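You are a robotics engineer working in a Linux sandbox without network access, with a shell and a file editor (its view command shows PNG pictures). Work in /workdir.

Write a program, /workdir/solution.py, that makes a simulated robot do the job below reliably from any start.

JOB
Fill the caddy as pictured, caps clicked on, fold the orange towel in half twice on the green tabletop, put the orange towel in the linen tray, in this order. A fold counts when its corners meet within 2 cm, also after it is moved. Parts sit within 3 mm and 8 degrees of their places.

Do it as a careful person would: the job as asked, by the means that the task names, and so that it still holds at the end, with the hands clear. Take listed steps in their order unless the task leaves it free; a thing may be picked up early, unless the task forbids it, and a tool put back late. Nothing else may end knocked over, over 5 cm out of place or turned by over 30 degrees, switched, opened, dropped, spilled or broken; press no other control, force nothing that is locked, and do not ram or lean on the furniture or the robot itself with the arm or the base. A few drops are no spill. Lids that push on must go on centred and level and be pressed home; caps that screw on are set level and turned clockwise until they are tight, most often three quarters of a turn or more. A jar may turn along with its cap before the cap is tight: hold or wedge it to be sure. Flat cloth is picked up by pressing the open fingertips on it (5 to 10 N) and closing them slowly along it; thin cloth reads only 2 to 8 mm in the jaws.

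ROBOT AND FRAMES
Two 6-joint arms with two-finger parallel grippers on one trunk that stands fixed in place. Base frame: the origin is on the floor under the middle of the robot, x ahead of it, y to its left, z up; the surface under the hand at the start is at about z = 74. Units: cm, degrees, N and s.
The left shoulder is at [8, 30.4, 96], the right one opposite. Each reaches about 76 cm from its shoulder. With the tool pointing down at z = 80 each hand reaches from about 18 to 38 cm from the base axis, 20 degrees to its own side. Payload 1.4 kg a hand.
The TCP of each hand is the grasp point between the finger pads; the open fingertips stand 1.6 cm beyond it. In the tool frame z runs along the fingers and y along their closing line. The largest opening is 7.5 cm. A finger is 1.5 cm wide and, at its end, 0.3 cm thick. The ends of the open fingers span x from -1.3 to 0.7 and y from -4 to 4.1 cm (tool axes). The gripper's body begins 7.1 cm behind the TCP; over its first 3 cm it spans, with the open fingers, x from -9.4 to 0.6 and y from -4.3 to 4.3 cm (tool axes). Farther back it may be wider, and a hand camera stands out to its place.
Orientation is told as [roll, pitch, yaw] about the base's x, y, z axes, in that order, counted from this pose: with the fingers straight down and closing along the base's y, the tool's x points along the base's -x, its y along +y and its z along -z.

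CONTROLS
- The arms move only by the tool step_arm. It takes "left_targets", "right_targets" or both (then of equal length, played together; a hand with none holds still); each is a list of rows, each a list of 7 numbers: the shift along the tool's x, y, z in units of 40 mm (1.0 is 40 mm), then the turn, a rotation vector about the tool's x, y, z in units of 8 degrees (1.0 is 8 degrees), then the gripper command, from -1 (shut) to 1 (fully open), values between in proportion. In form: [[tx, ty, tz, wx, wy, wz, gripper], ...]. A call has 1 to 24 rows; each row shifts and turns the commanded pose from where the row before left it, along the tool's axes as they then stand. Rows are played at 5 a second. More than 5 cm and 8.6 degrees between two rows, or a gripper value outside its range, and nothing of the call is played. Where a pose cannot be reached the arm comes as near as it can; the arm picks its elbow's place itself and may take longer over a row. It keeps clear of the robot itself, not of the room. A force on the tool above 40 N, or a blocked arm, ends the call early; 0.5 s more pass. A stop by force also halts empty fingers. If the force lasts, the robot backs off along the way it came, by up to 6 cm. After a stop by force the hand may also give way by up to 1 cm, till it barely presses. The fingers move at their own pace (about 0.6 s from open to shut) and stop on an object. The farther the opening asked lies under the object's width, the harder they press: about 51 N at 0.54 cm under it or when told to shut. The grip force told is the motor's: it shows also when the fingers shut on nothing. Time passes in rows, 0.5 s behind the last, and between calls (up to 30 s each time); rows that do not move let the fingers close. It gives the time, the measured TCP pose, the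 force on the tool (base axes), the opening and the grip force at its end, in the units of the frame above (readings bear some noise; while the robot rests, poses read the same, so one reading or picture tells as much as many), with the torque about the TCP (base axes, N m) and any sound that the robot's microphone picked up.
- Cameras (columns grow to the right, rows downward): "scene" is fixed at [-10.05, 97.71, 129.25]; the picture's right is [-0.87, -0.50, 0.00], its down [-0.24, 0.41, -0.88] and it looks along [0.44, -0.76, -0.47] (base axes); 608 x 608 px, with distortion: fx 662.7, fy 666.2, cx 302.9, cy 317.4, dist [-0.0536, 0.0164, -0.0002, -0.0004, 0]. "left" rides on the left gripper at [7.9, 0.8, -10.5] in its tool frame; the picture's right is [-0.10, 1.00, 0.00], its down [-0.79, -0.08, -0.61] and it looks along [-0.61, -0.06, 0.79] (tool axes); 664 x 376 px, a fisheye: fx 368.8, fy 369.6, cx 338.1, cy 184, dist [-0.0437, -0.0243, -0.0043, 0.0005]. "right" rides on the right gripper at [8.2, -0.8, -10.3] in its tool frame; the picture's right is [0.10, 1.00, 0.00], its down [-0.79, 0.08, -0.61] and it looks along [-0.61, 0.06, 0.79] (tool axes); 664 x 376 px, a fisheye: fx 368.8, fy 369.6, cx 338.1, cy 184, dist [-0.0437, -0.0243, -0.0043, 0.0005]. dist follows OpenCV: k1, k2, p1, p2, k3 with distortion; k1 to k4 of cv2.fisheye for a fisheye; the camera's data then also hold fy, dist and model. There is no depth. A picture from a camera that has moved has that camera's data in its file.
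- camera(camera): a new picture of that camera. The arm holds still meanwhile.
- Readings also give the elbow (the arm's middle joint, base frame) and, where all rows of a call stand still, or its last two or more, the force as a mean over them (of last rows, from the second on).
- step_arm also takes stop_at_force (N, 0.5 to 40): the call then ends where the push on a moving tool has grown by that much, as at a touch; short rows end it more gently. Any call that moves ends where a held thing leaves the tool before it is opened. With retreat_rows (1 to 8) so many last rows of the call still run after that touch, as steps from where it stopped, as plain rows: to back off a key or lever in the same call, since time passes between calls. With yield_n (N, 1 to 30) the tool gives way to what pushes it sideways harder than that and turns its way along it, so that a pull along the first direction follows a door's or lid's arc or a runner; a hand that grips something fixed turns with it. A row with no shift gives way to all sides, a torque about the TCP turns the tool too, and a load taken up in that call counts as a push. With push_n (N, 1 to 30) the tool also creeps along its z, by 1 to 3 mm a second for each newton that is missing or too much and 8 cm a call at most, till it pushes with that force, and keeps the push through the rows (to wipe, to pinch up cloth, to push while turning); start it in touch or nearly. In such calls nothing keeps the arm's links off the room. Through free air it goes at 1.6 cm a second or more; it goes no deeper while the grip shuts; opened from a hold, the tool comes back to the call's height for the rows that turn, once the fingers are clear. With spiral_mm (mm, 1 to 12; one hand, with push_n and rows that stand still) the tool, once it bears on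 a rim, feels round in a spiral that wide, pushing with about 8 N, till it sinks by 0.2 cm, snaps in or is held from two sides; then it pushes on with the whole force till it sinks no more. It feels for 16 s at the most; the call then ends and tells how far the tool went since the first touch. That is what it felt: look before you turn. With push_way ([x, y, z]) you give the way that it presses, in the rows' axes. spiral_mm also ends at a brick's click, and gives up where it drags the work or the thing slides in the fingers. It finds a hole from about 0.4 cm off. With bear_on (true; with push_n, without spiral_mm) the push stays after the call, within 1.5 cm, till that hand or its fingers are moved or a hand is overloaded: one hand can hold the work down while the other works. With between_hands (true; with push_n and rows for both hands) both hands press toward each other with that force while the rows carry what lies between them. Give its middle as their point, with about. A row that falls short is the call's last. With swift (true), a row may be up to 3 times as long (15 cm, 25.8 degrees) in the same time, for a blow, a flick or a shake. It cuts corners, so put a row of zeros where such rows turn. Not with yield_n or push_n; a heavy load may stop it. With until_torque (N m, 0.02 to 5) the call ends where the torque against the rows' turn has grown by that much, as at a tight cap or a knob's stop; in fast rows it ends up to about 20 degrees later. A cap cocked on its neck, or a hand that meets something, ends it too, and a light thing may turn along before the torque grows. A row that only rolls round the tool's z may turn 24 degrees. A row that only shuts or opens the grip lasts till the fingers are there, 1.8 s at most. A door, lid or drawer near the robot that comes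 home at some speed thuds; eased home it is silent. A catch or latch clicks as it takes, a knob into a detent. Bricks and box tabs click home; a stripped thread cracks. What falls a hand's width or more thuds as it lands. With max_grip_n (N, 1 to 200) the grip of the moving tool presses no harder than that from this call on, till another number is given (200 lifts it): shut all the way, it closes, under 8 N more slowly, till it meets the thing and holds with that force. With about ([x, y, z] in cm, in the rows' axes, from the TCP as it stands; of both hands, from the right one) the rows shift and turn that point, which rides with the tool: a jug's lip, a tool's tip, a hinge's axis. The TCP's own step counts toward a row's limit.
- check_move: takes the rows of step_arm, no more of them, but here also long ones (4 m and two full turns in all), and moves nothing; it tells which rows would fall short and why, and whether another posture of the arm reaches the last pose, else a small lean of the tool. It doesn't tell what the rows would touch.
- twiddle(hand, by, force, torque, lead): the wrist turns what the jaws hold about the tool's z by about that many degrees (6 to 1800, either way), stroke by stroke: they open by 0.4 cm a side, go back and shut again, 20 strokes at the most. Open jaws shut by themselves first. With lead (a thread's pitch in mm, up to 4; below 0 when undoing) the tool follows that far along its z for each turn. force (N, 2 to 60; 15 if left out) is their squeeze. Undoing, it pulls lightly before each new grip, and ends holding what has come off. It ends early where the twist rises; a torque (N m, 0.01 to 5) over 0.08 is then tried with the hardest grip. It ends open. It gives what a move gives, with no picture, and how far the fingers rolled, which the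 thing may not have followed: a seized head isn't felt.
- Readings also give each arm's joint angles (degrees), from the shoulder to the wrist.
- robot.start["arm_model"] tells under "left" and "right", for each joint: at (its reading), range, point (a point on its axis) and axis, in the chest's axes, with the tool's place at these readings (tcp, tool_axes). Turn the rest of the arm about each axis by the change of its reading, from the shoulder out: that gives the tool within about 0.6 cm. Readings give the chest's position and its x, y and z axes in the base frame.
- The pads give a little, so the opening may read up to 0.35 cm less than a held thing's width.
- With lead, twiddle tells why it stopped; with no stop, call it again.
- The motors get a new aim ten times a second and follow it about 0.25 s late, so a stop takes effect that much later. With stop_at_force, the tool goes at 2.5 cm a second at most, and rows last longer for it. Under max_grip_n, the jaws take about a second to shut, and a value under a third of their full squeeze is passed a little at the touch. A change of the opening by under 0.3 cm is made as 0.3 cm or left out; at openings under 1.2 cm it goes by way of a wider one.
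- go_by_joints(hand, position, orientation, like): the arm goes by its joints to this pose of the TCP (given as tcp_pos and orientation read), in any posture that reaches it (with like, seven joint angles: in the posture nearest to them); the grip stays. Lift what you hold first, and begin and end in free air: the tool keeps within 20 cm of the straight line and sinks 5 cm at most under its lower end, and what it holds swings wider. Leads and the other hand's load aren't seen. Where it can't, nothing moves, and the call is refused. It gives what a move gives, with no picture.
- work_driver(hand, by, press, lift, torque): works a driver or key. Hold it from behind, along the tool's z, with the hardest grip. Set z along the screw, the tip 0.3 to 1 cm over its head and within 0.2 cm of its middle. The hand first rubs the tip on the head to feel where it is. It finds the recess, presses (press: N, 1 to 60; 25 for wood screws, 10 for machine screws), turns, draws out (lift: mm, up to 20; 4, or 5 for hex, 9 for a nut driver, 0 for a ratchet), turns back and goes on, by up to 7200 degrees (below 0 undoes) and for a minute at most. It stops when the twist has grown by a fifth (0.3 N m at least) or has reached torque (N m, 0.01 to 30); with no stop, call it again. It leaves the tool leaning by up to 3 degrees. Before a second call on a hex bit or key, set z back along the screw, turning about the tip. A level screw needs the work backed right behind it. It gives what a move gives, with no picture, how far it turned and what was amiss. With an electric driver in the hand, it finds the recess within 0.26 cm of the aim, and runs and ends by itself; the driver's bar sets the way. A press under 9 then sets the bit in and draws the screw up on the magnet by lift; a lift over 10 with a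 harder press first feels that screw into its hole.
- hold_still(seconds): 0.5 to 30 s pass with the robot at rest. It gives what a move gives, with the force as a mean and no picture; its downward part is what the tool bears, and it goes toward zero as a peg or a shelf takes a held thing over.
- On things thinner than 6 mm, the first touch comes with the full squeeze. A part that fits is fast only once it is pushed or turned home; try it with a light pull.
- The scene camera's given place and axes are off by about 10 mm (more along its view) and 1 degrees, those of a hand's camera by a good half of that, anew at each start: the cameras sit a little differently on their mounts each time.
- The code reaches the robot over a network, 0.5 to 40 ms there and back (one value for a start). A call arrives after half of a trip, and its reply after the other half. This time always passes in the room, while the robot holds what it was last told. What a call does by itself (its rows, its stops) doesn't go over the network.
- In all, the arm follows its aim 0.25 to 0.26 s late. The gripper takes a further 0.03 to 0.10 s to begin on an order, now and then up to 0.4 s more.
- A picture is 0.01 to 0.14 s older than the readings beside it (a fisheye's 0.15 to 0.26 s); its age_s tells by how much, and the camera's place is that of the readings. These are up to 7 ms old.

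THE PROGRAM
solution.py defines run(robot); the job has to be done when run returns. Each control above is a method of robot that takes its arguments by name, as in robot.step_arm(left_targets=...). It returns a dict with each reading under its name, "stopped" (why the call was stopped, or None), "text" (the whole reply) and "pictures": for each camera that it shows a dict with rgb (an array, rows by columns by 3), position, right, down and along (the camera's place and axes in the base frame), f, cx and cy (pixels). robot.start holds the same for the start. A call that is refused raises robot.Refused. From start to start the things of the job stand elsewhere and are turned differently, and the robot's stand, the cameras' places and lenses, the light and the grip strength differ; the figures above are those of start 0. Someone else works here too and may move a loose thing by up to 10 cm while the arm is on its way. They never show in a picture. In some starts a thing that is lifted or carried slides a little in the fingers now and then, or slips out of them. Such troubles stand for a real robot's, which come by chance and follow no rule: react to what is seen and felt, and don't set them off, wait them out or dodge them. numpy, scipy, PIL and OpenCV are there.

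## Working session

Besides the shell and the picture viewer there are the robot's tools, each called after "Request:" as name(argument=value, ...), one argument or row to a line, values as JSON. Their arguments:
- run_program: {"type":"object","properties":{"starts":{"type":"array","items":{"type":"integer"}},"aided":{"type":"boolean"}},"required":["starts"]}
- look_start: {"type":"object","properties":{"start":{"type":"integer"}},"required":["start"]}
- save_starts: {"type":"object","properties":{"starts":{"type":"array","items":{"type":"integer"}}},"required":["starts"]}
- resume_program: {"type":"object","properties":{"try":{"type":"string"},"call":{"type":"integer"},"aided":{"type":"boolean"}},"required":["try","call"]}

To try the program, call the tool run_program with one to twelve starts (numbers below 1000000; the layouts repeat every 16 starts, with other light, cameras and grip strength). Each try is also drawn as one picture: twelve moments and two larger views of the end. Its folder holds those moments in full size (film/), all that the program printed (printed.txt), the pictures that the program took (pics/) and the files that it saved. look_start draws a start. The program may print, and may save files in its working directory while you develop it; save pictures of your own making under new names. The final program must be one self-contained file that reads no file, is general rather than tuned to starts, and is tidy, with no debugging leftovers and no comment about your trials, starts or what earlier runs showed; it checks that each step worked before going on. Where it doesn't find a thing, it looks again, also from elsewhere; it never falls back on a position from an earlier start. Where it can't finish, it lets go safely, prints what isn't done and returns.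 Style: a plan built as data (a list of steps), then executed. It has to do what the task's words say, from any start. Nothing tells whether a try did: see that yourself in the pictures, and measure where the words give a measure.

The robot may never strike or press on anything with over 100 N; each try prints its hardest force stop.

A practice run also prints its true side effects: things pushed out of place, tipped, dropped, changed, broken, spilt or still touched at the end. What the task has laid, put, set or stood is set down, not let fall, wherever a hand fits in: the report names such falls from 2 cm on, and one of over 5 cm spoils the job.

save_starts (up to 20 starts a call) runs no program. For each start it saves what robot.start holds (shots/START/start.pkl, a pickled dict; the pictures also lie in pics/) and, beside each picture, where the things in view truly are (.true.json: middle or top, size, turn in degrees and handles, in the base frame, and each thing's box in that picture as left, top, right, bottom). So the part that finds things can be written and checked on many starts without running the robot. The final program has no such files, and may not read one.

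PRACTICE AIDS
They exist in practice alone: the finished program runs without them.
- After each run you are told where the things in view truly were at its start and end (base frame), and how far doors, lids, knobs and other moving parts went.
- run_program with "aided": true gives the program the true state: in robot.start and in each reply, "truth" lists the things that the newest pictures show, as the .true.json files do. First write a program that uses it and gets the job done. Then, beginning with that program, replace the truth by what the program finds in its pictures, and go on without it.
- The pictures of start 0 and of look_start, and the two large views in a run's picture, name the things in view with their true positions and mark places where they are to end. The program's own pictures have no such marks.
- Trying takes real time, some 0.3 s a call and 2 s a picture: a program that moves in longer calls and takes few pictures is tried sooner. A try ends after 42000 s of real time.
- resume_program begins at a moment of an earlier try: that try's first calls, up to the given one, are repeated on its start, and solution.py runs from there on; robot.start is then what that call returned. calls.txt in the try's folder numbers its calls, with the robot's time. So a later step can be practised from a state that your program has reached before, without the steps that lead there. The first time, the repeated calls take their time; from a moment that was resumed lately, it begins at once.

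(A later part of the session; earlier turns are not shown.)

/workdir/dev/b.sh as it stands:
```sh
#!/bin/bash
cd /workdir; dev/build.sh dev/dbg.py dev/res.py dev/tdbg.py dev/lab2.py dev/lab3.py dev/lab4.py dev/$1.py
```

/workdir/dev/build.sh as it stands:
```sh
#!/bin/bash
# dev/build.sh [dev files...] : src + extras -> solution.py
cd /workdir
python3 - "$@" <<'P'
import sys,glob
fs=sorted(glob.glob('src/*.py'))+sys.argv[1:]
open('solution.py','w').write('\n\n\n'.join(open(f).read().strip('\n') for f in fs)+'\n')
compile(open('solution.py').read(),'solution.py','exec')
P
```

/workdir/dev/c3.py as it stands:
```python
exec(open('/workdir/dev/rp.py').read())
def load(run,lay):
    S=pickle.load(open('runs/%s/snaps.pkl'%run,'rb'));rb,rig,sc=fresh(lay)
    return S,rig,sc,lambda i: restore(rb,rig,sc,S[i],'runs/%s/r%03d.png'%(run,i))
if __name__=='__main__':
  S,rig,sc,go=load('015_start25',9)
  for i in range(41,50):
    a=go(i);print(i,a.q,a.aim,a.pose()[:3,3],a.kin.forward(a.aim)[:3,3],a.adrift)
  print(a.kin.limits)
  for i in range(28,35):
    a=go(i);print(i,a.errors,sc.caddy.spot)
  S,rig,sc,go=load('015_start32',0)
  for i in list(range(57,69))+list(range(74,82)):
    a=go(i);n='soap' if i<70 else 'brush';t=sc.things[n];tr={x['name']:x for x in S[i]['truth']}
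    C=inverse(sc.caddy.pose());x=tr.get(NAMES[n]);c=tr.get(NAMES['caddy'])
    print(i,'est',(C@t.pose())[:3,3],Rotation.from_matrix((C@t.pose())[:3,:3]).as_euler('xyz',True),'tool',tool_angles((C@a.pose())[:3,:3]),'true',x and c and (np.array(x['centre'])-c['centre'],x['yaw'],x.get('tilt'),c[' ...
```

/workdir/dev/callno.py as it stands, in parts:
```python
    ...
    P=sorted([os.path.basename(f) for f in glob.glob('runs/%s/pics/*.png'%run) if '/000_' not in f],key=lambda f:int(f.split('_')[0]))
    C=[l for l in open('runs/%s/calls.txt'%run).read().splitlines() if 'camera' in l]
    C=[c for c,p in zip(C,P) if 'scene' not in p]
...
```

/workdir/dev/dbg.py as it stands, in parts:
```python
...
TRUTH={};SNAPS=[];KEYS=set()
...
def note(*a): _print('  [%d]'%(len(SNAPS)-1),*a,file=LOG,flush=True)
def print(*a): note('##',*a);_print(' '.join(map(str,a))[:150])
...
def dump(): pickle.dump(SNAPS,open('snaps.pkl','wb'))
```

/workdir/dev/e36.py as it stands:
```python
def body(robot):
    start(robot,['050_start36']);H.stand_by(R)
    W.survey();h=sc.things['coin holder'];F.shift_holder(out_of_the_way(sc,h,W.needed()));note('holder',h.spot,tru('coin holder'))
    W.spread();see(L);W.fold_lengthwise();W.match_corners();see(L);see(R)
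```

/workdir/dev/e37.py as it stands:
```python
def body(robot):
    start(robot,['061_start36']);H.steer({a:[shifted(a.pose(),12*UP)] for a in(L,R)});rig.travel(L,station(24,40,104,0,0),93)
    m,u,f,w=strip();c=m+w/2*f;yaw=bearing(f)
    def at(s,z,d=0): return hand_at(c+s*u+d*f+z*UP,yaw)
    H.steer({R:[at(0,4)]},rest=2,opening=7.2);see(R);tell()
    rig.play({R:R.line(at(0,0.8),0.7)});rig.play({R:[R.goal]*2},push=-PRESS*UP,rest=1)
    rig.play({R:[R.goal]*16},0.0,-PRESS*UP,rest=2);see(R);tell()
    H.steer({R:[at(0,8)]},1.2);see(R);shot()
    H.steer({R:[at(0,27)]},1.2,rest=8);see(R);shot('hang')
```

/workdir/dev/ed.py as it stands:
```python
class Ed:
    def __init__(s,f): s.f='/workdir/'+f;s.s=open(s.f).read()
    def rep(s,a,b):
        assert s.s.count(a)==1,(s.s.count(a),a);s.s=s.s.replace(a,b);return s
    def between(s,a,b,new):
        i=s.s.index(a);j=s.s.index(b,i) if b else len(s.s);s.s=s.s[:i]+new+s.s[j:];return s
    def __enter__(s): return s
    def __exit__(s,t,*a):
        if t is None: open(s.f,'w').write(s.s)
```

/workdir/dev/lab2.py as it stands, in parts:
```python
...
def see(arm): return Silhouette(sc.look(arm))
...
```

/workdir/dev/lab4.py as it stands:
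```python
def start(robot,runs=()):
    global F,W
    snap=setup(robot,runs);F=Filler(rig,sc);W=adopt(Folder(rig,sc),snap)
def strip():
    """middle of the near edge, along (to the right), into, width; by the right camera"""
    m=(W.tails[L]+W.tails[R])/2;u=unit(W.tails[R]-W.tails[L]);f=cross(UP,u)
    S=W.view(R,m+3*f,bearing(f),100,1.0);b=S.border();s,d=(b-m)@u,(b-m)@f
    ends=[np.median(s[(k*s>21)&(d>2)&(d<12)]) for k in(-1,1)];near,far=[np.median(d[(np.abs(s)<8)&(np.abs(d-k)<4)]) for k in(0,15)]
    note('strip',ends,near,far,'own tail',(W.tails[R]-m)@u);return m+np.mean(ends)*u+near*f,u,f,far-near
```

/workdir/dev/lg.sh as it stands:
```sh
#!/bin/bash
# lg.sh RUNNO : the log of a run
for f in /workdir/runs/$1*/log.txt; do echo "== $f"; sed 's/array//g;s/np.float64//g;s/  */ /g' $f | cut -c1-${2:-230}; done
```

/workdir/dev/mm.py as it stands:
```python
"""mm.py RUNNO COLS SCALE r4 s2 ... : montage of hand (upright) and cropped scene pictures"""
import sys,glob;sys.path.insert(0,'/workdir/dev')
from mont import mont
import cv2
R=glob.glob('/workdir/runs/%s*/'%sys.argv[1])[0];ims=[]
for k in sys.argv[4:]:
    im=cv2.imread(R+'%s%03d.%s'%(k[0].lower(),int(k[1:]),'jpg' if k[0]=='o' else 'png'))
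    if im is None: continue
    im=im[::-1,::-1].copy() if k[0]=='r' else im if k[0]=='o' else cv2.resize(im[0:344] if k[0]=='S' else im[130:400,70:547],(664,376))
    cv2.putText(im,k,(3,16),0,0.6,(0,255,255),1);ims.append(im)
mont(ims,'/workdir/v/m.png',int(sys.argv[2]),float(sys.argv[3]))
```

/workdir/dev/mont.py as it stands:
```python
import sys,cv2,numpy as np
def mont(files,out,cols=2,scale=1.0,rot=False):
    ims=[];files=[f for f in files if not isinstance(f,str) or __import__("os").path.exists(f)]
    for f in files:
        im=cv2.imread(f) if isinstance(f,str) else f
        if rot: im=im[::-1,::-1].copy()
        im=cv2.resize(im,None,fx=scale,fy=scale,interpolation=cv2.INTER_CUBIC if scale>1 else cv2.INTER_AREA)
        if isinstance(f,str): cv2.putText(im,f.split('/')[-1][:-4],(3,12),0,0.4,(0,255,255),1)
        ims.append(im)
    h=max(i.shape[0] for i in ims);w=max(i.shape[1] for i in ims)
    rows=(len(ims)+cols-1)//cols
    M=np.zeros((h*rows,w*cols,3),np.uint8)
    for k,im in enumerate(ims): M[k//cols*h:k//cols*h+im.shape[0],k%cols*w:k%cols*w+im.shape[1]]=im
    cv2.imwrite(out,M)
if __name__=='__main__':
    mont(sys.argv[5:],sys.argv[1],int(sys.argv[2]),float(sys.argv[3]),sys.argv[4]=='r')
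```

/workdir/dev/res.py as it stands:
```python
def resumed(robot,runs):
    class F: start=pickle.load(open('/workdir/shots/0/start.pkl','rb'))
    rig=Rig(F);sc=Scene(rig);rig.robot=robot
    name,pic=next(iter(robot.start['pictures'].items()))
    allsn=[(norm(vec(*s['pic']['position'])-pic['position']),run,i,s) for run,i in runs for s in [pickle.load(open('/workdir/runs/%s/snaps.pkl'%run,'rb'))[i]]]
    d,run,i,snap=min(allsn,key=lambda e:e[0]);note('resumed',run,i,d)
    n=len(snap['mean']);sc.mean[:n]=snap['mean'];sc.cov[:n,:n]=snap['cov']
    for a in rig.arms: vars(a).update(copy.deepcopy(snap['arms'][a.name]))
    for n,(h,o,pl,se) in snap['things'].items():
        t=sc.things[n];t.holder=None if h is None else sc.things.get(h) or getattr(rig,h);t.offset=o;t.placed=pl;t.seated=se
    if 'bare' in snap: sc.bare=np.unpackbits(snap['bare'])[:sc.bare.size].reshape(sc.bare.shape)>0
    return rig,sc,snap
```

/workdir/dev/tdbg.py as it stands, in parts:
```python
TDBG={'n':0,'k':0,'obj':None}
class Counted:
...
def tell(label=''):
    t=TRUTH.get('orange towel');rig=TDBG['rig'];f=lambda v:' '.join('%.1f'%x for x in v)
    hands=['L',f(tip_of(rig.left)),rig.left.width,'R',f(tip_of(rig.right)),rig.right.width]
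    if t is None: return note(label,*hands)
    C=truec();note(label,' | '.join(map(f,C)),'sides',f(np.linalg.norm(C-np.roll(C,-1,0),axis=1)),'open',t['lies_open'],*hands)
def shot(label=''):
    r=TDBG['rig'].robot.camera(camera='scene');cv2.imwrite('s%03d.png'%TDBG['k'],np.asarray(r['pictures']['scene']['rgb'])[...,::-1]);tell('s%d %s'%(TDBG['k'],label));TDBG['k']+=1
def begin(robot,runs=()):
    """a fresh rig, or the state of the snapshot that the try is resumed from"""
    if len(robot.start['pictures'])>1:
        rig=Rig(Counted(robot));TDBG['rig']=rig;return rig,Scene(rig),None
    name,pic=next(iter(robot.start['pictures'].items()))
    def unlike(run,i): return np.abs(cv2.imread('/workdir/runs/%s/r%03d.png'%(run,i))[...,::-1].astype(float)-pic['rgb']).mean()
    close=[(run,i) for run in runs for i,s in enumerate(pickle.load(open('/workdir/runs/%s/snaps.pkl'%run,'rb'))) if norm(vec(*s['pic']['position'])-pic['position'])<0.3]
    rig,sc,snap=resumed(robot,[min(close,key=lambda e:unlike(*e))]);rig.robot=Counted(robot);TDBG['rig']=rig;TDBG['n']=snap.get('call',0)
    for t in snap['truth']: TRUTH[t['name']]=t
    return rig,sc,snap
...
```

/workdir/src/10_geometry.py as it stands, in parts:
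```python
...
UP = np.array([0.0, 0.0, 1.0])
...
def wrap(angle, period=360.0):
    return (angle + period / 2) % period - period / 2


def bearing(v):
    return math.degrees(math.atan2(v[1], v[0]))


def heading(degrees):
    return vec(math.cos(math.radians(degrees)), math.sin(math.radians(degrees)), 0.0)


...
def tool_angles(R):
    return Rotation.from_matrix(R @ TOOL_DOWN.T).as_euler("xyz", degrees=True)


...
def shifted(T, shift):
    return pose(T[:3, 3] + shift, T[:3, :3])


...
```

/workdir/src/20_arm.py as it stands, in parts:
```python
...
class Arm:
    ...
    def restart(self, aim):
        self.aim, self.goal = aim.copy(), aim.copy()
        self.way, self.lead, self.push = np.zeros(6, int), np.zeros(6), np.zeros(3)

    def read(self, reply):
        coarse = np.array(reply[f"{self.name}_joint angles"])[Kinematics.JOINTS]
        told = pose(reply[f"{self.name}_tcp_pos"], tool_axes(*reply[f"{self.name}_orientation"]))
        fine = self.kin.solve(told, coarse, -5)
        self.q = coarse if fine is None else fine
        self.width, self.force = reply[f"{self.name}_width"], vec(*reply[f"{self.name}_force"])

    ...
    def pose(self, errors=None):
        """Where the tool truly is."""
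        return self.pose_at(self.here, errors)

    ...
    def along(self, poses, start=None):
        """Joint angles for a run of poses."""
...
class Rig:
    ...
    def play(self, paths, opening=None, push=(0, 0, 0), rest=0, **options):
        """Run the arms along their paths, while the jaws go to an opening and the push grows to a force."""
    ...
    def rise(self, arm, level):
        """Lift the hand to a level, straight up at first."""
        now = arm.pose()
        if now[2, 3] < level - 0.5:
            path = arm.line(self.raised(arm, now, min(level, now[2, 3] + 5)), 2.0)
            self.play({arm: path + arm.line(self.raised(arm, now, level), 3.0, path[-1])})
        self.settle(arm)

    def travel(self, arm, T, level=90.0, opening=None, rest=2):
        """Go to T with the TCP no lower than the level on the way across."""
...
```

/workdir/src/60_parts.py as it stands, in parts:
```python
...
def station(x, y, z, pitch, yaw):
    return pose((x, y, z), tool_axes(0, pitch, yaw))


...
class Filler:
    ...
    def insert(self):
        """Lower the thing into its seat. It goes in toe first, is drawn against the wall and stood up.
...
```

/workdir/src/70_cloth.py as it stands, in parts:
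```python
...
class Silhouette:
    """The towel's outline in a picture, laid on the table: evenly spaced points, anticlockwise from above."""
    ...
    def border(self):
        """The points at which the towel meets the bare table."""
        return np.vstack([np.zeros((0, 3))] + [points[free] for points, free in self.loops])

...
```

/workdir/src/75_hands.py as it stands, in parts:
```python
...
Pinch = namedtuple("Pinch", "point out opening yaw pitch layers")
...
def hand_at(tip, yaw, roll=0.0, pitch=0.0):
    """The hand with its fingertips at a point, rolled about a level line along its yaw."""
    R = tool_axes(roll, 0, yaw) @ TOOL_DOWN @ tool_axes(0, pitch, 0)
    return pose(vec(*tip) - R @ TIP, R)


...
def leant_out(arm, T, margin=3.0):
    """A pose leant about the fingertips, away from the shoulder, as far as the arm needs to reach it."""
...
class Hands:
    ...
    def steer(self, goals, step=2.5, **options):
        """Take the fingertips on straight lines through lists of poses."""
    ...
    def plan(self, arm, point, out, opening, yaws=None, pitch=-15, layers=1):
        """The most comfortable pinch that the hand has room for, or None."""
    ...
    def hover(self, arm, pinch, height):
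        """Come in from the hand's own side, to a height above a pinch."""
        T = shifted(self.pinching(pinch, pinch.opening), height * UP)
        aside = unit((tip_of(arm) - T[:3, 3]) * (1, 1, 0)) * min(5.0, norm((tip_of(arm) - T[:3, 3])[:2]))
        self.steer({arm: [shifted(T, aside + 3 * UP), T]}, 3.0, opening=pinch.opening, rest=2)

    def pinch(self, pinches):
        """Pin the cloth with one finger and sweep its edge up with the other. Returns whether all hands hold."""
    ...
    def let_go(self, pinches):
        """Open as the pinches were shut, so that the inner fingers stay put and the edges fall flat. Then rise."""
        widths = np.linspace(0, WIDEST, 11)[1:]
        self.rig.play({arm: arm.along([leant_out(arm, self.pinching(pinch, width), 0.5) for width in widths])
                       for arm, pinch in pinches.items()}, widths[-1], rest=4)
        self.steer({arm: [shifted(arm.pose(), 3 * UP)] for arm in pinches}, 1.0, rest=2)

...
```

```bash
cd /workdir && python3 - <<'P'
import pickle
for r in ('050_start36','061_start36'):
    f='runs/%s/snaps.pkl'%r;S=pickle.load(open(f,'rb'))
    calls={int(l.split()[0]):l.split()[-1] for l in open('runs/%s/calls.txt'%r) if l[0].isdigit()}
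    print(r,[ (d,sum(calls.get(s['call']+d)=='camera' for s in S)) for d in(-1,0,1)],len(S))
    for s in S: s['call']-=1
    pickle.dump(S,open(f,'wb'));print([(i,s['call'],s['arm']) for i,s in enumerate(S)][-8:])
import sys;sys.path.insert(0,'dev')
from ed import Ed
with Ed('dev/tdbg.py') as e:
    e.rep("""    name,pic=next(iter(robot.start['pictures'].items()))
    def unlike""","""    if not robot.start.get('pictures'):
        rig,sc,snap=resumed(robot,[RESUME[:2]]);rig.robot=Counted(robot);TDBG['rig']=rig;TDBG['n']=RESUME[2]
        for a in rig.arms: a.read(robot.start);a.restart(a.q);a.adrift=True;a.opening=a.width
        for a in rig.arms: rig.rise(a,a.pose()[2,3]+3)
        for t in snap['truth']: TRUTH[t['name']]=t
        return rig,sc,snap
    name,pic=next(iter(robot.start['pictures'].items()))
    def unlike""")
    e.rep("if len(robot.start['pictures'])>1:","if len(robot.start.get('pictures') or ())>1:")
with Ed('dev/res.py') as e:
    e.rep("name,pic=next(iter(robot.start['pictures'].items()))","name,pic=next(iter((robot.start.get('pictures') or {0:{'position':0}}).items()))")
P
sed -i '1i RESUME=("061_start36",37,436)' dev/e37.py; dev/b.sh e37
```

```text
050_start36 [(-1, 93), (0, 1), (1, 56)] 93
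[(85, 239, 'left'), (86, 243, 'left'), (87, 246, 'right'), (88, 248, 'right'), (89, 250, 'right'), (90, 252, 'right'), (91, 254, 'right'), (92, 255, 'right')]
061_start36 [(-1, 42), (0, 4), (1, 21)] 42
[(34, 428, 'left'), (35, 429, 'right'), (36, 434, 'left'), (37, 435, 'right'), (38, 441, 'left'), (39, 442, 'right'), (40, 444, 'left'), (41, 445, 'right')]
```

Request:
resume_program(
  try="061_start36",
  call=436,
  aided=true,
)

```text
start 36: the program ran to its end; ended at 750 s after 21 calls; force stops 0; side effects: kit towel is still touched; picture: runs/063_start36/film.png
truly, at the start (base frame, cm): shampoo bottle middle [27.8, 17.7, 79.1], turned 49.0 degrees; shower gel bottle middle [33.2, 44.6, 79.1], turned -77.0 degrees; conditioner bottle middle [30.1, 26.5, 79.1], turned -146.0 degrees; tooth mug middle [29.7, 38.2, 77.5], turned -1.0 degrees; guest soap middle [31.7, 8.3, 75.1], turned 63.0 degrees; small nail brush middle [45.9, 48.0, 75.2], turned 119.0 degrees; shower coin middle [50.6, 10.3, 75.8], turned -77.0 degrees; blue bottle cap middle [47.5, 15.9, 75.0], turned -74.0 degrees; green bottle cap middle [40.4, 38.8, 75.0], turned 72.0 degrees; pink bottle cap middle [36.2, 20.1, 75.0], turned 7.0 degrees; orange towel middle [44.5, -6.0, 76.1], its own corners [[42.2, -0.8, 74.2], [54.1, -11.9, 74.3], [48.3, -18.4, 74.7], [35.1, 3.6, 74.3]], 25% lying open; green tabletop top [57.0, -6.0, 74.0], turned 90.0 degrees; kit basket top [50.6, -46.2, 74.4], turned -71.0 degrees; token holder middle [50.8, 10.3, 74.7], turned -77.0 degrees; shower caddy middle [55.0, 31.5, 75.7], turned -90.0 degrees
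truly, at the end (base frame, cm): shampoo bottle middle [58.1, 38.7, 79.9], turned 83.0 degrees; shower gel bottle middle [58.2, 32.5, 79.9], turned -97.0 degrees; conditioner bottle middle [58.2, 26.3, 79.9], turned -146.0 degrees; tooth mug middle [51.9, 39.2, 78.3], turned -10.0 degrees; guest soap middle [51.8, 33.2, 75.9], turned 91.0 degrees; small nail brush middle [51.8, 26.5, 76.1], turned 91.0 degrees; shower coin middle [58.4, 21.8, 76.1], turned -89.0 degrees; blue bottle cap middle [58.1, 38.7, 84.9], turned -54.0 degrees; green bottle cap middle [58.2, 32.5, 84.9], turned 62.0 degrees; pink bottle cap middle [58.2, 26.3, 84.9], turned 18.0 degrees; orange towel middle [36.6, -6.8, 89.6], its own corners [[32.1, -6.1, 76.1], [31.0, -6.3, 76.5], [29.0, -8.2, 79.4], [33.4, -4.3, 76.7]], 7% lying open; green tabletop top [57.0, -6.0, 74.0], turned 90.0 degrees; kit basket top [50.6, -46.2, 74.4], turned -71.0 degrees; token holder middle [41.9, 28.7, 74.7], turned -77.0 degrees; shower caddy middle [54.9, 31.5, 75.7], turned -90.0 degrees
```

```bash
cd /workdir && dev/lg.sh 063; python3 dev/mm.py 063 3 0.7 r0 r1 r2 r3 s0 s1
```

```text
== /workdir/runs/063_start36/log.txt
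 [-1 c0] resumed 061_start36 37 101.99595531196321
 [0 c444] strip [(-25.343498468428805), (24.85922798422805)] -0.8583818129543254 14.108122488764005 own tail 24.636837266368484
 [1 c446] 27.9 18.0 74.3 | 29.7 -31.5 74.3 | 30.7 -31.0 74.9 | 27.5 17.1 75.8 sides 49.5 1.3 48.2 1.8 open 0.5 L 24.4 40.1 102.3 5.02 R 35.9 -7.1 78.2 7.37
 [2 c450] 28.0 16.5 74.3 | 29.6 -29.0 74.3 | 28.7 -27.4 74.7 | 27.8 15.6 76.1 sides 45.5 1.9 43.0 2.0 open 0.45 L 24.4 40.1 102.3 5.02 R 35.6 -6.5 74.6 0.75
 [3 c452] s0 28.3 13.6 74.3 | 29.5 -27.0 74.3 | 28.5 -25.3 74.7 | 28.2 12.7 76.2 sides 40.6 2.0 38.0 2.1 open 0.42 L 24.4 40.1 102.3 5.02 R 35.9 -7.0 81.7 0.72
 [4 c456] s1 hang 32.1 -6.1 76.1 | 31.0 -6.3 76.5 | 29.0 -8.2 79.4 | 33.4 -4.3 76.7 sides 1.2 4.0 6.5 2.3 open 0.07 L 24.4 40.1 102.3 5.02 R 35.7 -7.2 100.6 0.72
```

View /workdir/v/m.png

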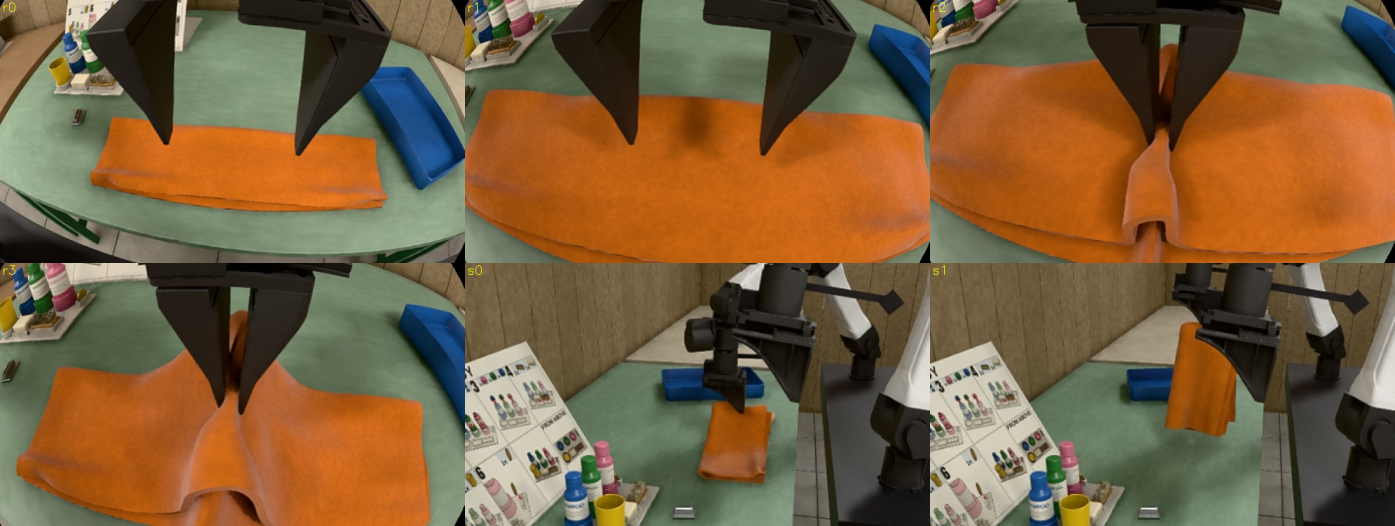

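```bash
cd /workdir && cat > dev/e38.py <<'E'
RESUME=("061_start36",37,436)
def body(robot):
    start(robot,['061_start36']);H.steer({a:[shifted(a.pose(),9*UP)] for a in(L,R)});rig.travel(L,station(24,40,104,0,0),93)
    m,u,f,w=strip();c=m+6*f;yaw=bearing(f);D=5.3
    def at(s,z,roll=0): return hand_at(c+s*u+z*UP,yaw,roll)
    p=H.plan(R,c+(25-D)*u,u,7.3,[yaw],0,2);note(p);H.hover(R,p,3);see(R)
    H.pinch({R:p});see(R);tell()
    H.steer({R:[at(14,9),at(4,14)]},1.2);see(R);shot()
    H.steer({R:[at(-6,13),at(-15,8)]},1.2);see(R);shot()
    H.steer({R:[at(-22,3.2)]},1.2,rest=2);see(R);shot();note(tool_angles(R.pose()[:3,:3]))
    T=R.pose();rig.play({R:R.along([leant_out(R,shifted(T,-k*0.35*u),0.5) for k in range(1,11)])},7.5,rest=4);see(R);tell()
    H.steer({R:[shifted(R.pose(),6*UP)]},1.2,rest=3);see(R);shot()
E
dev/b.sh e38
```

```text
(no output)
```

Request:
resume_program(
  try="061_start36",
  call=436,
  aided=true,
)

```text
start 36: the program ran to its end; ended at 760 s after 29 calls; force stops 0; side effects: none; picture: runs/064_start36/film.png
truly, at the start (base frame, cm): shampoo bottle middle [27.8, 17.7, 79.1], turned 49.0 degrees; shower gel bottle middle [33.2, 44.6, 79.1], turned -77.0 degrees; conditioner bottle middle [30.1, 26.5, 79.1], turned -146.0 degrees; tooth mug middle [29.7, 38.2, 77.5], turned -1.0 degrees; guest soap middle [31.7, 8.3, 75.1], turned 63.0 degrees; small nail brush middle [45.9, 48.0, 75.2], turned 119.0 degrees; shower coin middle [50.6, 10.3, 75.8], turned -77.0 degrees; blue bottle cap middle [47.5, 15.9, 75.0], turned -74.0 degrees; green bottle cap middle [40.4, 38.8, 75.0], turned 72.0 degrees; pink bottle cap middle [36.2, 20.1, 75.0], turned 7.0 degrees; orange towel middle [44.5, -6.0, 76.1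], its own corners [[42.2, -0.8, 74.2], [54.1, -11.9, 74.3], [48.3, -18.4, 74.7], [35.1, 3.6, 74.3]], 25% lying open; green tabletop top [57.0, -6.0, 74.0], turned 90.0 degrees; kit basket top [50.6, -46.2, 74.4], turned -71.0 degrees; token holder middle [50.8, 10.3, 74.7], turned -77.0 degrees; shower caddy middle [55.0, 31.5, 75.7], turned -90.0 degrees
truly, at the end (base frame, cm): shampoo bottle middle [58.1, 38.7, 79.9], turned 83.0 degrees; shower gel bottle middle [58.2, 32.5, 79.9], turned -97.0 degrees; conditioner bottle middle [58.2, 26.3, 79.9], turned -146.0 degrees; tooth mug middle [51.9, 39.2, 78.3], turned -10.0 degrees; guest soap middle [51.8, 33.2, 75.9], turned 91.0 degrees; small nail brush middle [51.8, 26.5, 76.1], turned 91.0 degrees; shower coin middle [58.4, 21.8, 76.1], turned -89.0 degrees; blue bottle cap middle [58.1, 38.7, 84.9], turned -54.0 degrees; green bottle cap middle [58.2, 32.5, 84.9], turned 62.0 degrees; pink bottle cap middle [58.2, 26.3, 84.9], turned 18.0 degrees; orange towel middle [34.8, 6.5, 75.3], its own corners [[27.7, 17.0, 74.3], [29.3, 18.2, 77.0], [27.4, 19.1, 75.7], [27.1, 17.0, 75.1]], 27% lying open; green tabletop top [57.0, -6.0, 74.0], turned 90.0 degrees; token holder middle [41.9, 28.7, 74.7], turned -77.0 degrees; shower caddy middle [54.9, 31.5, 75.7], turned -90.0 degrees; leaflet middle [76.9, 31.5, 87.3], turned -94.0 degrees
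```

```bash
cd /workdir; dev/lg.sh 064; python3 dev/mm.py 064 3 0.7 r2 r3 r4 r5 r6 r7 s1 s2 s3
```

```text
== /workdir/runs/064_start36/log.txt
 [-1 c0] resumed 061_start36 37 101.99595531196321
 [0 c444] strip [(-25.312119015334577), (24.868993744217022)] -0.8687535064208918 14.071325100313587 own tail 24.636837266368484
 [0 c444] Pinch(point=([ 34.65, -26.48, 74. ]), out=([ 0.02, -1. , 0. ]), opening=7.3, yaw=1.0952386279712232, pitch=0, layers=2)
 [1 c446] pinched [('right', ([ 34.65, -26.48]), 1, 0, 0.81)] [1.1]
 [2 c451] 27.8 17.1 74.3 | 33.1 -29.0 75.4 | 32.9 -29.3 77.0 | 27.5 16.2 76.0 sides 46.4 1.6 45.8 1.9 open 0.47 L 24.5 40.2 102.2 5.02 R 34.6 -26.6 75.9 0.81
 [3 c453] s0 27.8 17.1 74.3 | 32.2 -13.4 88.4 | 30.4 -13.3 90.2 | 27.5 16.2 76.0 sides 33.9 2.5 32.9 1.9 open 0.34 L 24.5 40.2 102.2 5.02 R 34.5 -11.0 87.9 0.75
 [4 c456] s1 27.8 17.1 74.3 | 31.8 5.8 83.0 | 29.1 7.2 85.3 | 27.6 16.2 76.0 sides 14.8 3.8 13.0 1.9 open 0.26 L 24.5 40.2 102.2 5.02 R 34.2 8.2 82.2 0.75
 [5 c459] s2 27.8 17.2 74.3 | 30.8 13.0 78.3 | 28.1 16.0 80.2 | 27.5 16.7 75.3 sides 6.5 4.5 5.0 1.2 open 0.25 L 24.5 40.2 102.2 5.02 R 33.7 14.9 76.9 0.75
 [5 c459] [ 4.23 -2.76 0.91]
 [6 c462] 27.7 17.0 74.3 | 29.3 18.2 77.0 | 27.4 19.1 75.7 | 27.1 17.0 75.1 sides 3.4 2.5 2.2 1.0 open 0.27 L 24.5 40.2 102.2 5.02 R 33.8 18.6 77.3 7.48
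 [7 c464] s3 27.7 17.0 74.3 | 29.3 18.2 77.0 | 27.4 19.1 75.7 | 27.1 17.0 75.1 sides 3.4 2.5 2.2 1.0 open 0.27 L 24.5 40.2 102.2 5.02 R 33.9 18.3 82.7 7.48
```

View /workdir/v/m.png

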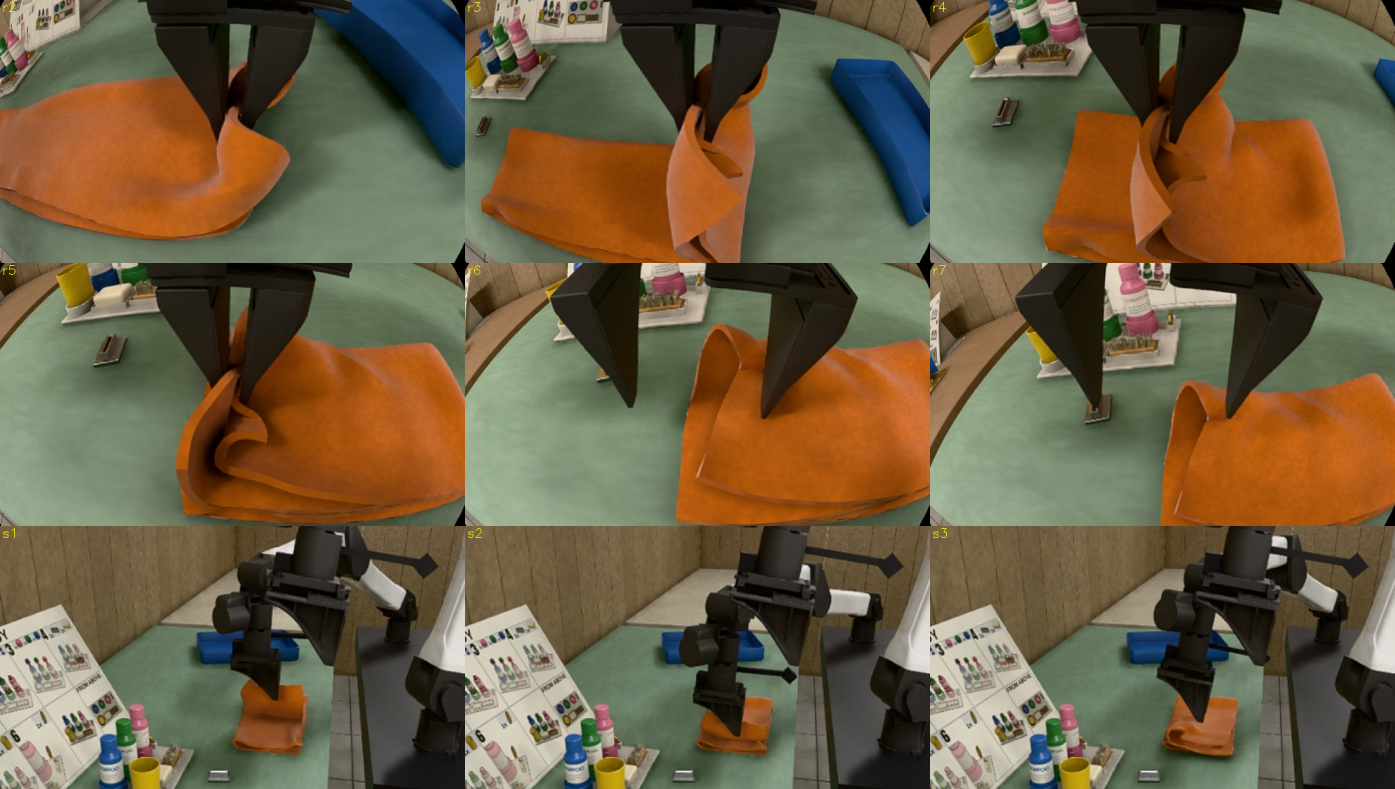

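```bash
cd /workdir && cat > dev/e38.py <<'E'
RESUME=("061_start36",37,436)
def body(robot):
    start(robot,['061_start36']);H.steer({a:[shifted(a.pose(),9*UP)] for a in(L,R)});rig.travel(L,station(24,40,104,0,0),93)
    m,u,f,w=strip();c=m+7.5*f;yaw=bearing(f);D=5.3
    def at(s,z,roll=0): return hand_at(c+s*u+z*UP,yaw,roll)
    p=H.plan(R,c+(25-D)*u,u,7.3,[yaw],0,2);H.hover(R,p,3)
    H.pinch({R:p});see(R);tell()
    H.steer({R:[at(14,9),at(4,14),at(-6,13),at(-15,8),at(-20.5,3.2)]},1.2,rest=2);see(R);tell()
    T=R.pose();rig.play({R:R.along([leant_out(R,shifted(T,-k*0.35*u),0.5) for k in range(1,11)])},7.5,rest=4)
    H.steer({R:[shifted(R.pose(),6*UP),at(-10,12)]},1.2,rest=3);S=see(R);shot()
    b=Silhouette(S.view,2.0).border();s,d=(b-m)@u,(b-m)@f;sp=np.median(s[(np.abs(s)<4)&(d>3)&(d<12)]);note('spine',sp)
    p=H.plan(R,c+(sp-D)*u,u,7.5,[yaw],0,3.4);H.hover(R,p,4.5);see(R)
    H.pinch({R:p});see(R);tell()
    H.steer({R:[at(-7,8),at(-12,16),at(-20,23),at(-22,29)]},1.5,rest=5);shot('hang');see(R)
    T=sc.tray.pose();yaw=bearing(T[:3,0]);note('tray',T[:3,3],yaw);yaw=wrap(yaw,90)
    d=heading(yaw);end=T[:3,3]+(-12.5+D)*d+0.4*UP;h=21
    def at(s,z): return hand_at(end+s*d+z*UP,yaw-90,0,0)
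    H.steer({R:[at(h-2,29)]},1.5,rest=8);shot('over')
    H.steer({R:[at(h-2,h+1),at(h-7,h-2),at(h-14,h-8)]},1.2);shot();see(R)
    H.steer({R:[at(2.5,7),at(0,2.6)]},1.2);shot();see(R)
    H.let_go({R:Pinch(end+2.0*UP,-d,7,yaw-90,0,2)});shot('free')
    H.steer({R:[shifted(R.pose(),6*UP),at(14,12)]},rest=2);see(R)
E
dev/b.sh e38; grep -n "TRAY" src/35_things.py | head -3
```

```text
64:TRAY = [Piece([(x * (14 + r * math.cos(a)), y * (9 + r * math.sin(a)), z) for r, z in ((1.35, 0), (1.5, 4.4))
100:               Thing("coin holder", HOLDER, 180, ROUGH_HOLDER), Thing("coin", COIN, 180), Thing("tray", TRAY, 180)]
```

Request:
resume_program(
  try="061_start36",
  call=436,
  aided=true,
)

```text
start 36: the program ran to its end; ended at 808 s after 47 calls; force stops 0; side effects: none; picture: runs/065_start36/film.png
truly, at the start (base frame, cm): shampoo bottle middle [27.8, 17.7, 79.1], turned 49.0 degrees; shower gel bottle middle [33.2, 44.6, 79.1], turned -77.0 degrees; conditioner bottle middle [30.1, 26.5, 79.1], turned -146.0 degrees; tooth mug middle [29.7, 38.2, 77.5], turned -1.0 degrees; guest soap middle [31.7, 8.3, 75.1], turned 63.0 degrees; small nail brush middle [45.9, 48.0, 75.2], turned 119.0 degrees; shower coin middle [50.6, 10.3, 75.8], turned -77.0 degrees; blue bottle cap middle [47.5, 15.9, 75.0], turned -74.0 degrees; green bottle cap middle [40.4, 38.8, 75.0], turned 72.0 degrees; pink bottle cap middle [36.2, 20.1, 75.0], turned 7.0 degrees; orange towel middle [44.5, -6.0, 76.1], its own corners [[42.2, -0.8, 74.2], [54.1, -11.9, 74.3], [48.3, -18.4, 74.7], [35.1, 3.6, 74.3]], 25% lying open; green tabletop top [57.0, -6.0, 74.0], turned 90.0 degrees; kit basket top [50.6, -46.2, 74.4], turned -71.0 degrees; token holder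 middle [50.8, 10.3, 74.7], turned -77.0 degrees; shower caddy middle [55.0, 31.5, 75.7], turned -90.0 degrees
truly, at the end (base frame, cm): shampoo bottle middle [58.1, 38.7, 79.9], turned 83.0 degrees; shower gel bottle middle [58.2, 32.5, 79.9], turned -97.0 degrees; conditioner bottle middle [58.2, 26.3, 79.9], turned -146.0 degrees; tooth mug middle [51.9, 39.2, 78.3], turned -10.0 degrees; guest soap middle [51.8, 33.2, 75.9], turned 91.0 degrees; small nail brush middle [51.8, 26.5, 76.1], turned 91.0 degrees; shower coin middle [58.4, 21.8, 76.1], turned -89.0 degrees; blue bottle cap middle [58.1, 38.7, 84.9], turned -54.0 degrees; green bottle cap middle [58.2, 32.5, 84.9], turned 62.0 degrees; pink bottle cap middle [58.2, 26.3, 84.9], turned 18.0 degrees; orange towel middle [50.1, -46.1, 75.7], its own corners [[59.7, -37.7, 74.7], [60.3, -36.7, 77.3], [61.7, -37.1, 75.7], [59.4, -37.1, 75.4]], 27% lying open; green tabletop top [57.0, -6.0, 74.0], turned 90.0 degrees; kit basket top [50.6, -46.2, 74.4], turned -71.0 degrees; linen tray middle [50.6, -46.2, 76.2], turned -71.0 degrees; token holder middle [41.9, 28.7, 74.7], turned -77.0 degrees; shower caddy middle [54.9, 31.5, 75.7], turned -90.0 degrees
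```

```bash
cd /workdir; dev/lg.sh 065; python3 dev/mm.py 065 3 0.7 r2 r3 r5 r6 s1 s2 r7 r8 r9
```

```text
== /workdir/runs/065_start36/log.txt
 [-1 c0] resumed 061_start36 37 101.99595531196321
 [0 c444] strip [(-25.34209239316353), (24.822689892691677)] -0.846685019175641 14.115222059093226 own tail 24.636837266368484
 [0 c444] pinched [('right', ([ 36.17, -26.42]), 1, 0, 0.78)] [0.78]
 [1 c450] 28.0 17.1 74.3 | 34.0 -30.2 74.3 | 33.2 -30.3 76.3 | 27.7 16.2 76.0 sides 47.7 2.2 46.8 1.9 open 0.46 L 24.4 40.2 102.2 5.02 R 36.0 -26.6 75.9 0.78
 [2 c453] 27.9 17.3 74.3 | 33.0 9.6 76.4 | 28.3 11.5 78.4 | 27.7 16.6 75.6 sides 9.5 5.4 5.8 1.5 open 0.24 L 24.4 40.2 102.2 5.02 R 35.4 13.6 76.9 0.78
 [3 c456] s0 27.6 17.1 74.3 | 28.4 17.6 77.3 | 26.9 18.1 75.8 | 26.9 16.9 75.1 sides 3.1 2.2 1.4 1.1 open 0.26 L 24.4 40.2 102.2 5.02 R 35.6 2.8 85.5 7.51
 [3 c456] spine -0.7109342958056583
 [4 c459] pinched [('right', ([35.68, -0.71]), 1, 0, 1.13)] [1.19]
 [5 c464] 27.7 16.8 74.3 | 28.4 17.2 77.2 | 27.1 17.9 75.8 | 26.9 16.7 75.1 sides 3.0 2.0 1.4 1.1 open 0.23 L 24.4 40.2 102.2 5.02 R 35.8 -0.8 75.9 1.13
 [5 c464] s1 hang 32.6 14.3 79.0 | 32.6 19.0 82.9 | 33.4 17.8 81.0 | 31.5 16.4 81.6 sides 6.1 2.4 2.4 3.5 open 0.08 L 24.4 40.2 102.2 5.02 R 35.1 14.8 102.4 1.13
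 [6 c468] tray [ 50.54 -47.01 74. ] 18.99757869771942
 [6 c468] s2 over 60.7 -40.1 80.1 | 64.7 -38.7 84.5 | 64.0 -40.2 82.3 | 62.4 -39.0 83.0 sides 6.1 2.8 2.1 3.5 open 0.08 L 24.4 40.2 102.2 5.02 R 61.5 -43.3 103.3 1.13
 [6 c468] s3 60.1 -37.8 74.7 | 60.8 -36.8 77.4 | 62.1 -37.2 75.7 | 59.9 -37.1 75.4 sides 3.0 2.2 2.2 1.0 open 0.15 L 24.4 40.2 102.2 5.02 R 50.5 -47.2 86.9 1.1
 [7 c475] s4 59.8 -37.7 74.7 | 60.4 -36.7 77.3 | 61.7 -37.0 75.6 | 59.5 -37.1 75.4 sides 2.8 2.2 2.2 1.0 open 0.22 L 24.4 40.2 102.2 5.02 R 44.7 -49.7 77.2 1.1
 [8 c478] s5 free 59.7 -37.7 74.7 | 60.3 -36.7 77.3 | 61.7 -37.1 75.7 | 59.4 -37.1 75.4 sides 2.8 2.2 2.3 1.0 open 0.27 L 24.4 40.2 102.2 5.02 R 40.1 -50.8 79.7 7.51
```

View /workdir/v/m.png

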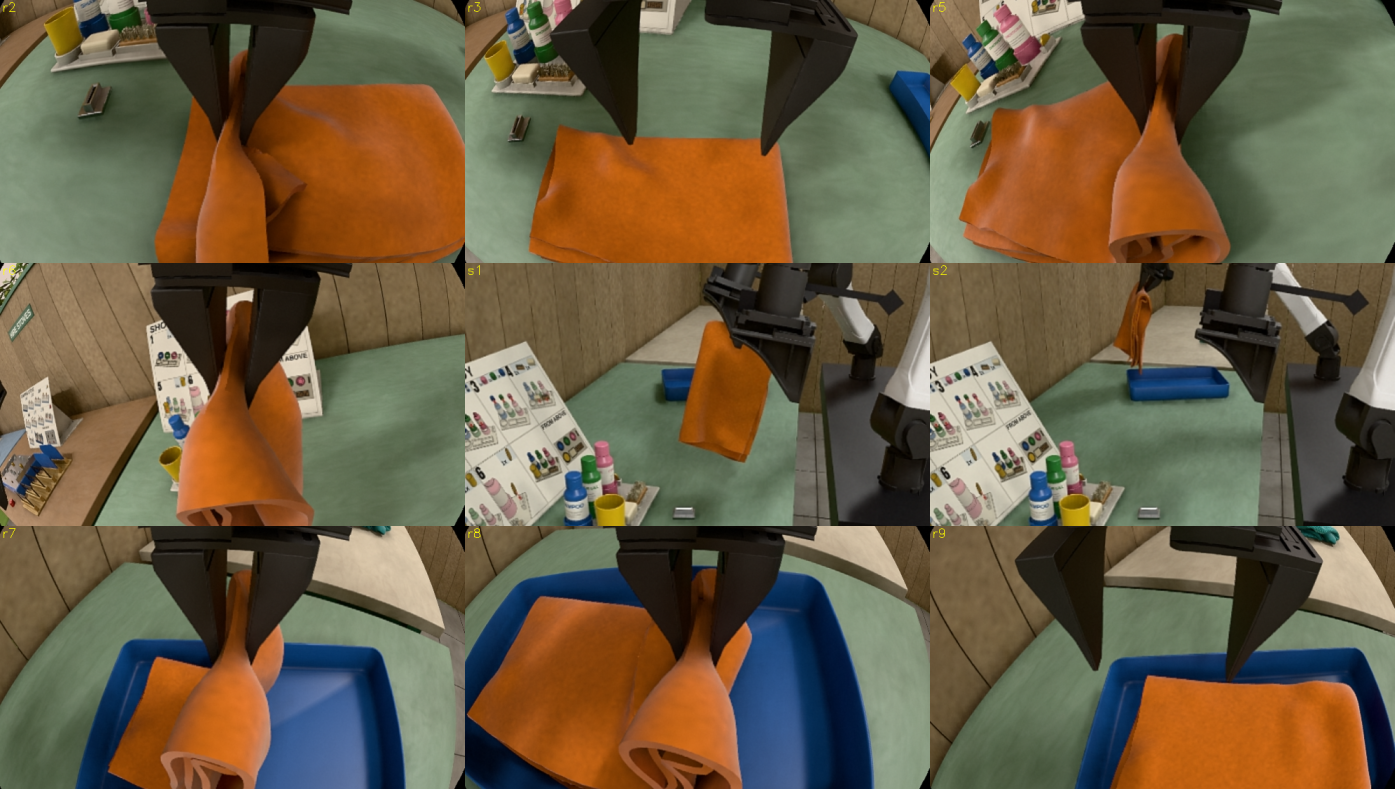

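```bash
cd /workdir; cat dev/lay4.py; python3 dev/lay4.py 1; ls v | tail -20
```

```text
__name__='x'
import sys;sys.path.insert(0,'/workdir/dev')
import lay2
exec(open('/workdir/dev/c3.py').read())
def synth(k):
    l=lay2.LAY[k];rb,rig,sc=fresh(k);cx,cy=l['caddy'];M=sc.MAP
    sc.bare=(M[...,0]>max(l['front'],16))&(M[...,0]<cx+36)&~((M[...,0]>cx+8)&(M[...,1]>cy-32))
    for n,s in(('caddy',(cx,cy,0)),('tray',l['tray'])): sc.things[n].spot[:]=s;sc.things[n].put_on(None,None)
    for s in SEATS: sc.things[s.thing].put_on(sc.things[s.base],pose(s.at),True)
    return rig,sc
if len(sys.argv)>1:
  best={}
  for k in range(16):
    rig,sc=synth(k);room=sc.room();best[k]=[find_bench(rig,room,p) for p in(SPREADING,FOLDING)]
    print(k,*[(T[:2,3],round(bearing(T[:3,0])),round(float(room(apply(T,covered(p))).min()),1)) for T,p in zip(best[k],(SPREADING,FOLDING))])
  lay2.draw(lambda k,im:[cv2.polylines(im,[lay2.px(apply(T,np.pad(p.corners,((0,0),(0,1))))[:,:2])],True,c,2) for T,p,c in zip(best[k],(SPREADING,FOLDING),((200,0,200),(0,120,255)))])
0 (array([34.,  0.]), 0, 2.5) (array([31.,  1.]), -5, 0.4)
1 (array([35., -2.]), 0, 5.7) (array([25.,  4.]), 0, 2.8)
2 (array([35., -9.]), 0, 2.7) (array([24.,  0.]), 0, 3.8)
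3 (array([ 35., -11.]), 0, 4.7) (array([26., -8.]), 5, 3.8)
4 (array([36., -7.]), 0, 5.0) (array([29., -7.]), 0, 4.5)
5 (array([35.,  1.]), 0, 6.7) (array([29.,  3.]), 0, 4.5)
6 (array([ 36., -15.]), 0, 3.7) (array([ 26., -12.]), 5, 3.8)
7 (array([ 36., -10.]), 0, 2.9) (array([33., -5.]), 0, 3.5)
8 (array([36., -6.]), 5, 3.1) (array([29.,  2.]), 0, 3.8)
9 (array([37., -6.]), 0, 4.5) (array([33., -5.]), 0, 3.5)
10 (array([38., -2.]), 0, 5.5) (array([34., -6.]), 0, 4.5)
11 (array([38., -7.]), 0, 5.5) (array([34., -7.]), 0, 4.5)
12 (array([ 36., -15.]), 0, 3.7) (array([ 26., -12.]), 5, 3.8)
13 (array([36.,  3.]), -5, 2.3) (array([29.,  7.]), 0, 3.8)
14 (array([34.,  0.]), 0, 2.5) (array([25., -4.]), 0, 4.2)
15 (array([ 35., -10.]), 0, 6.5) (array([26., -9.]), 0, 5.0)
a.png
b.png
k13.pkl
k7left.pkl
k7right.pkl
m.png
m2.png
ortho.npy
p1.txt
p2.txt
sc0.png
sc1.png
sc2.png
sc3.png
survey16.pkl
```

```bash
cd /workdir && cat dev/lay2.py | tail -12; ls -t v | head -2
```

```text
    cv2.fillPoly(im,[px(boxpts(cc,(21.6,12.4),90))],(150,150,150))
    cv2.fillPoly(im,[px(boxpts(cc+(20,-2),(52,20),90))],(235,235,255))
    cv2.fillPoly(im,[px(boxpts((0,0),(31,90),0))],(60,60,60))
    cv2.fillPoly(im,[px(boxpts(l['tray'],(31,21),l['tray'][2]))],(255,120,0))
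    cv2.circle(im,tuple(px(l['holder'])[0]),int(2*S),(0,0,0),-1);cv2.circle(im,tuple(px(l['towel'])[0]),int(3*S),(0,120,255),-1)
    for y in (30.4,-30.4): cv2.circle(im,tuple(px([8,y])[0]),int(54*S),(0,0,255),1)
    if extra: extra(k,im)
    cv2.putText(im,str(k),(3,15),0,0.6,(0,0,0),2);ims.append(cv2.copyMakeBorder(im,1,1,1,1,0))
  cv2.imwrite('/workdir/v/m.png',np.vstack([np.hstack(ims[i:i+4]) for i in range(0,16,4)]))
if __name__=='__main__':
  draw(lambda k,im: cv2.polylines(im,[px(boxpts((78,-40),(15,50),0))],True,(0,120,255),1) if k==0 else 0)
  for k,l in enumerate(LAY): print(k,*[np.round(v).astype(int).tolist() for v in l.values()])
m.png
m2.png
```

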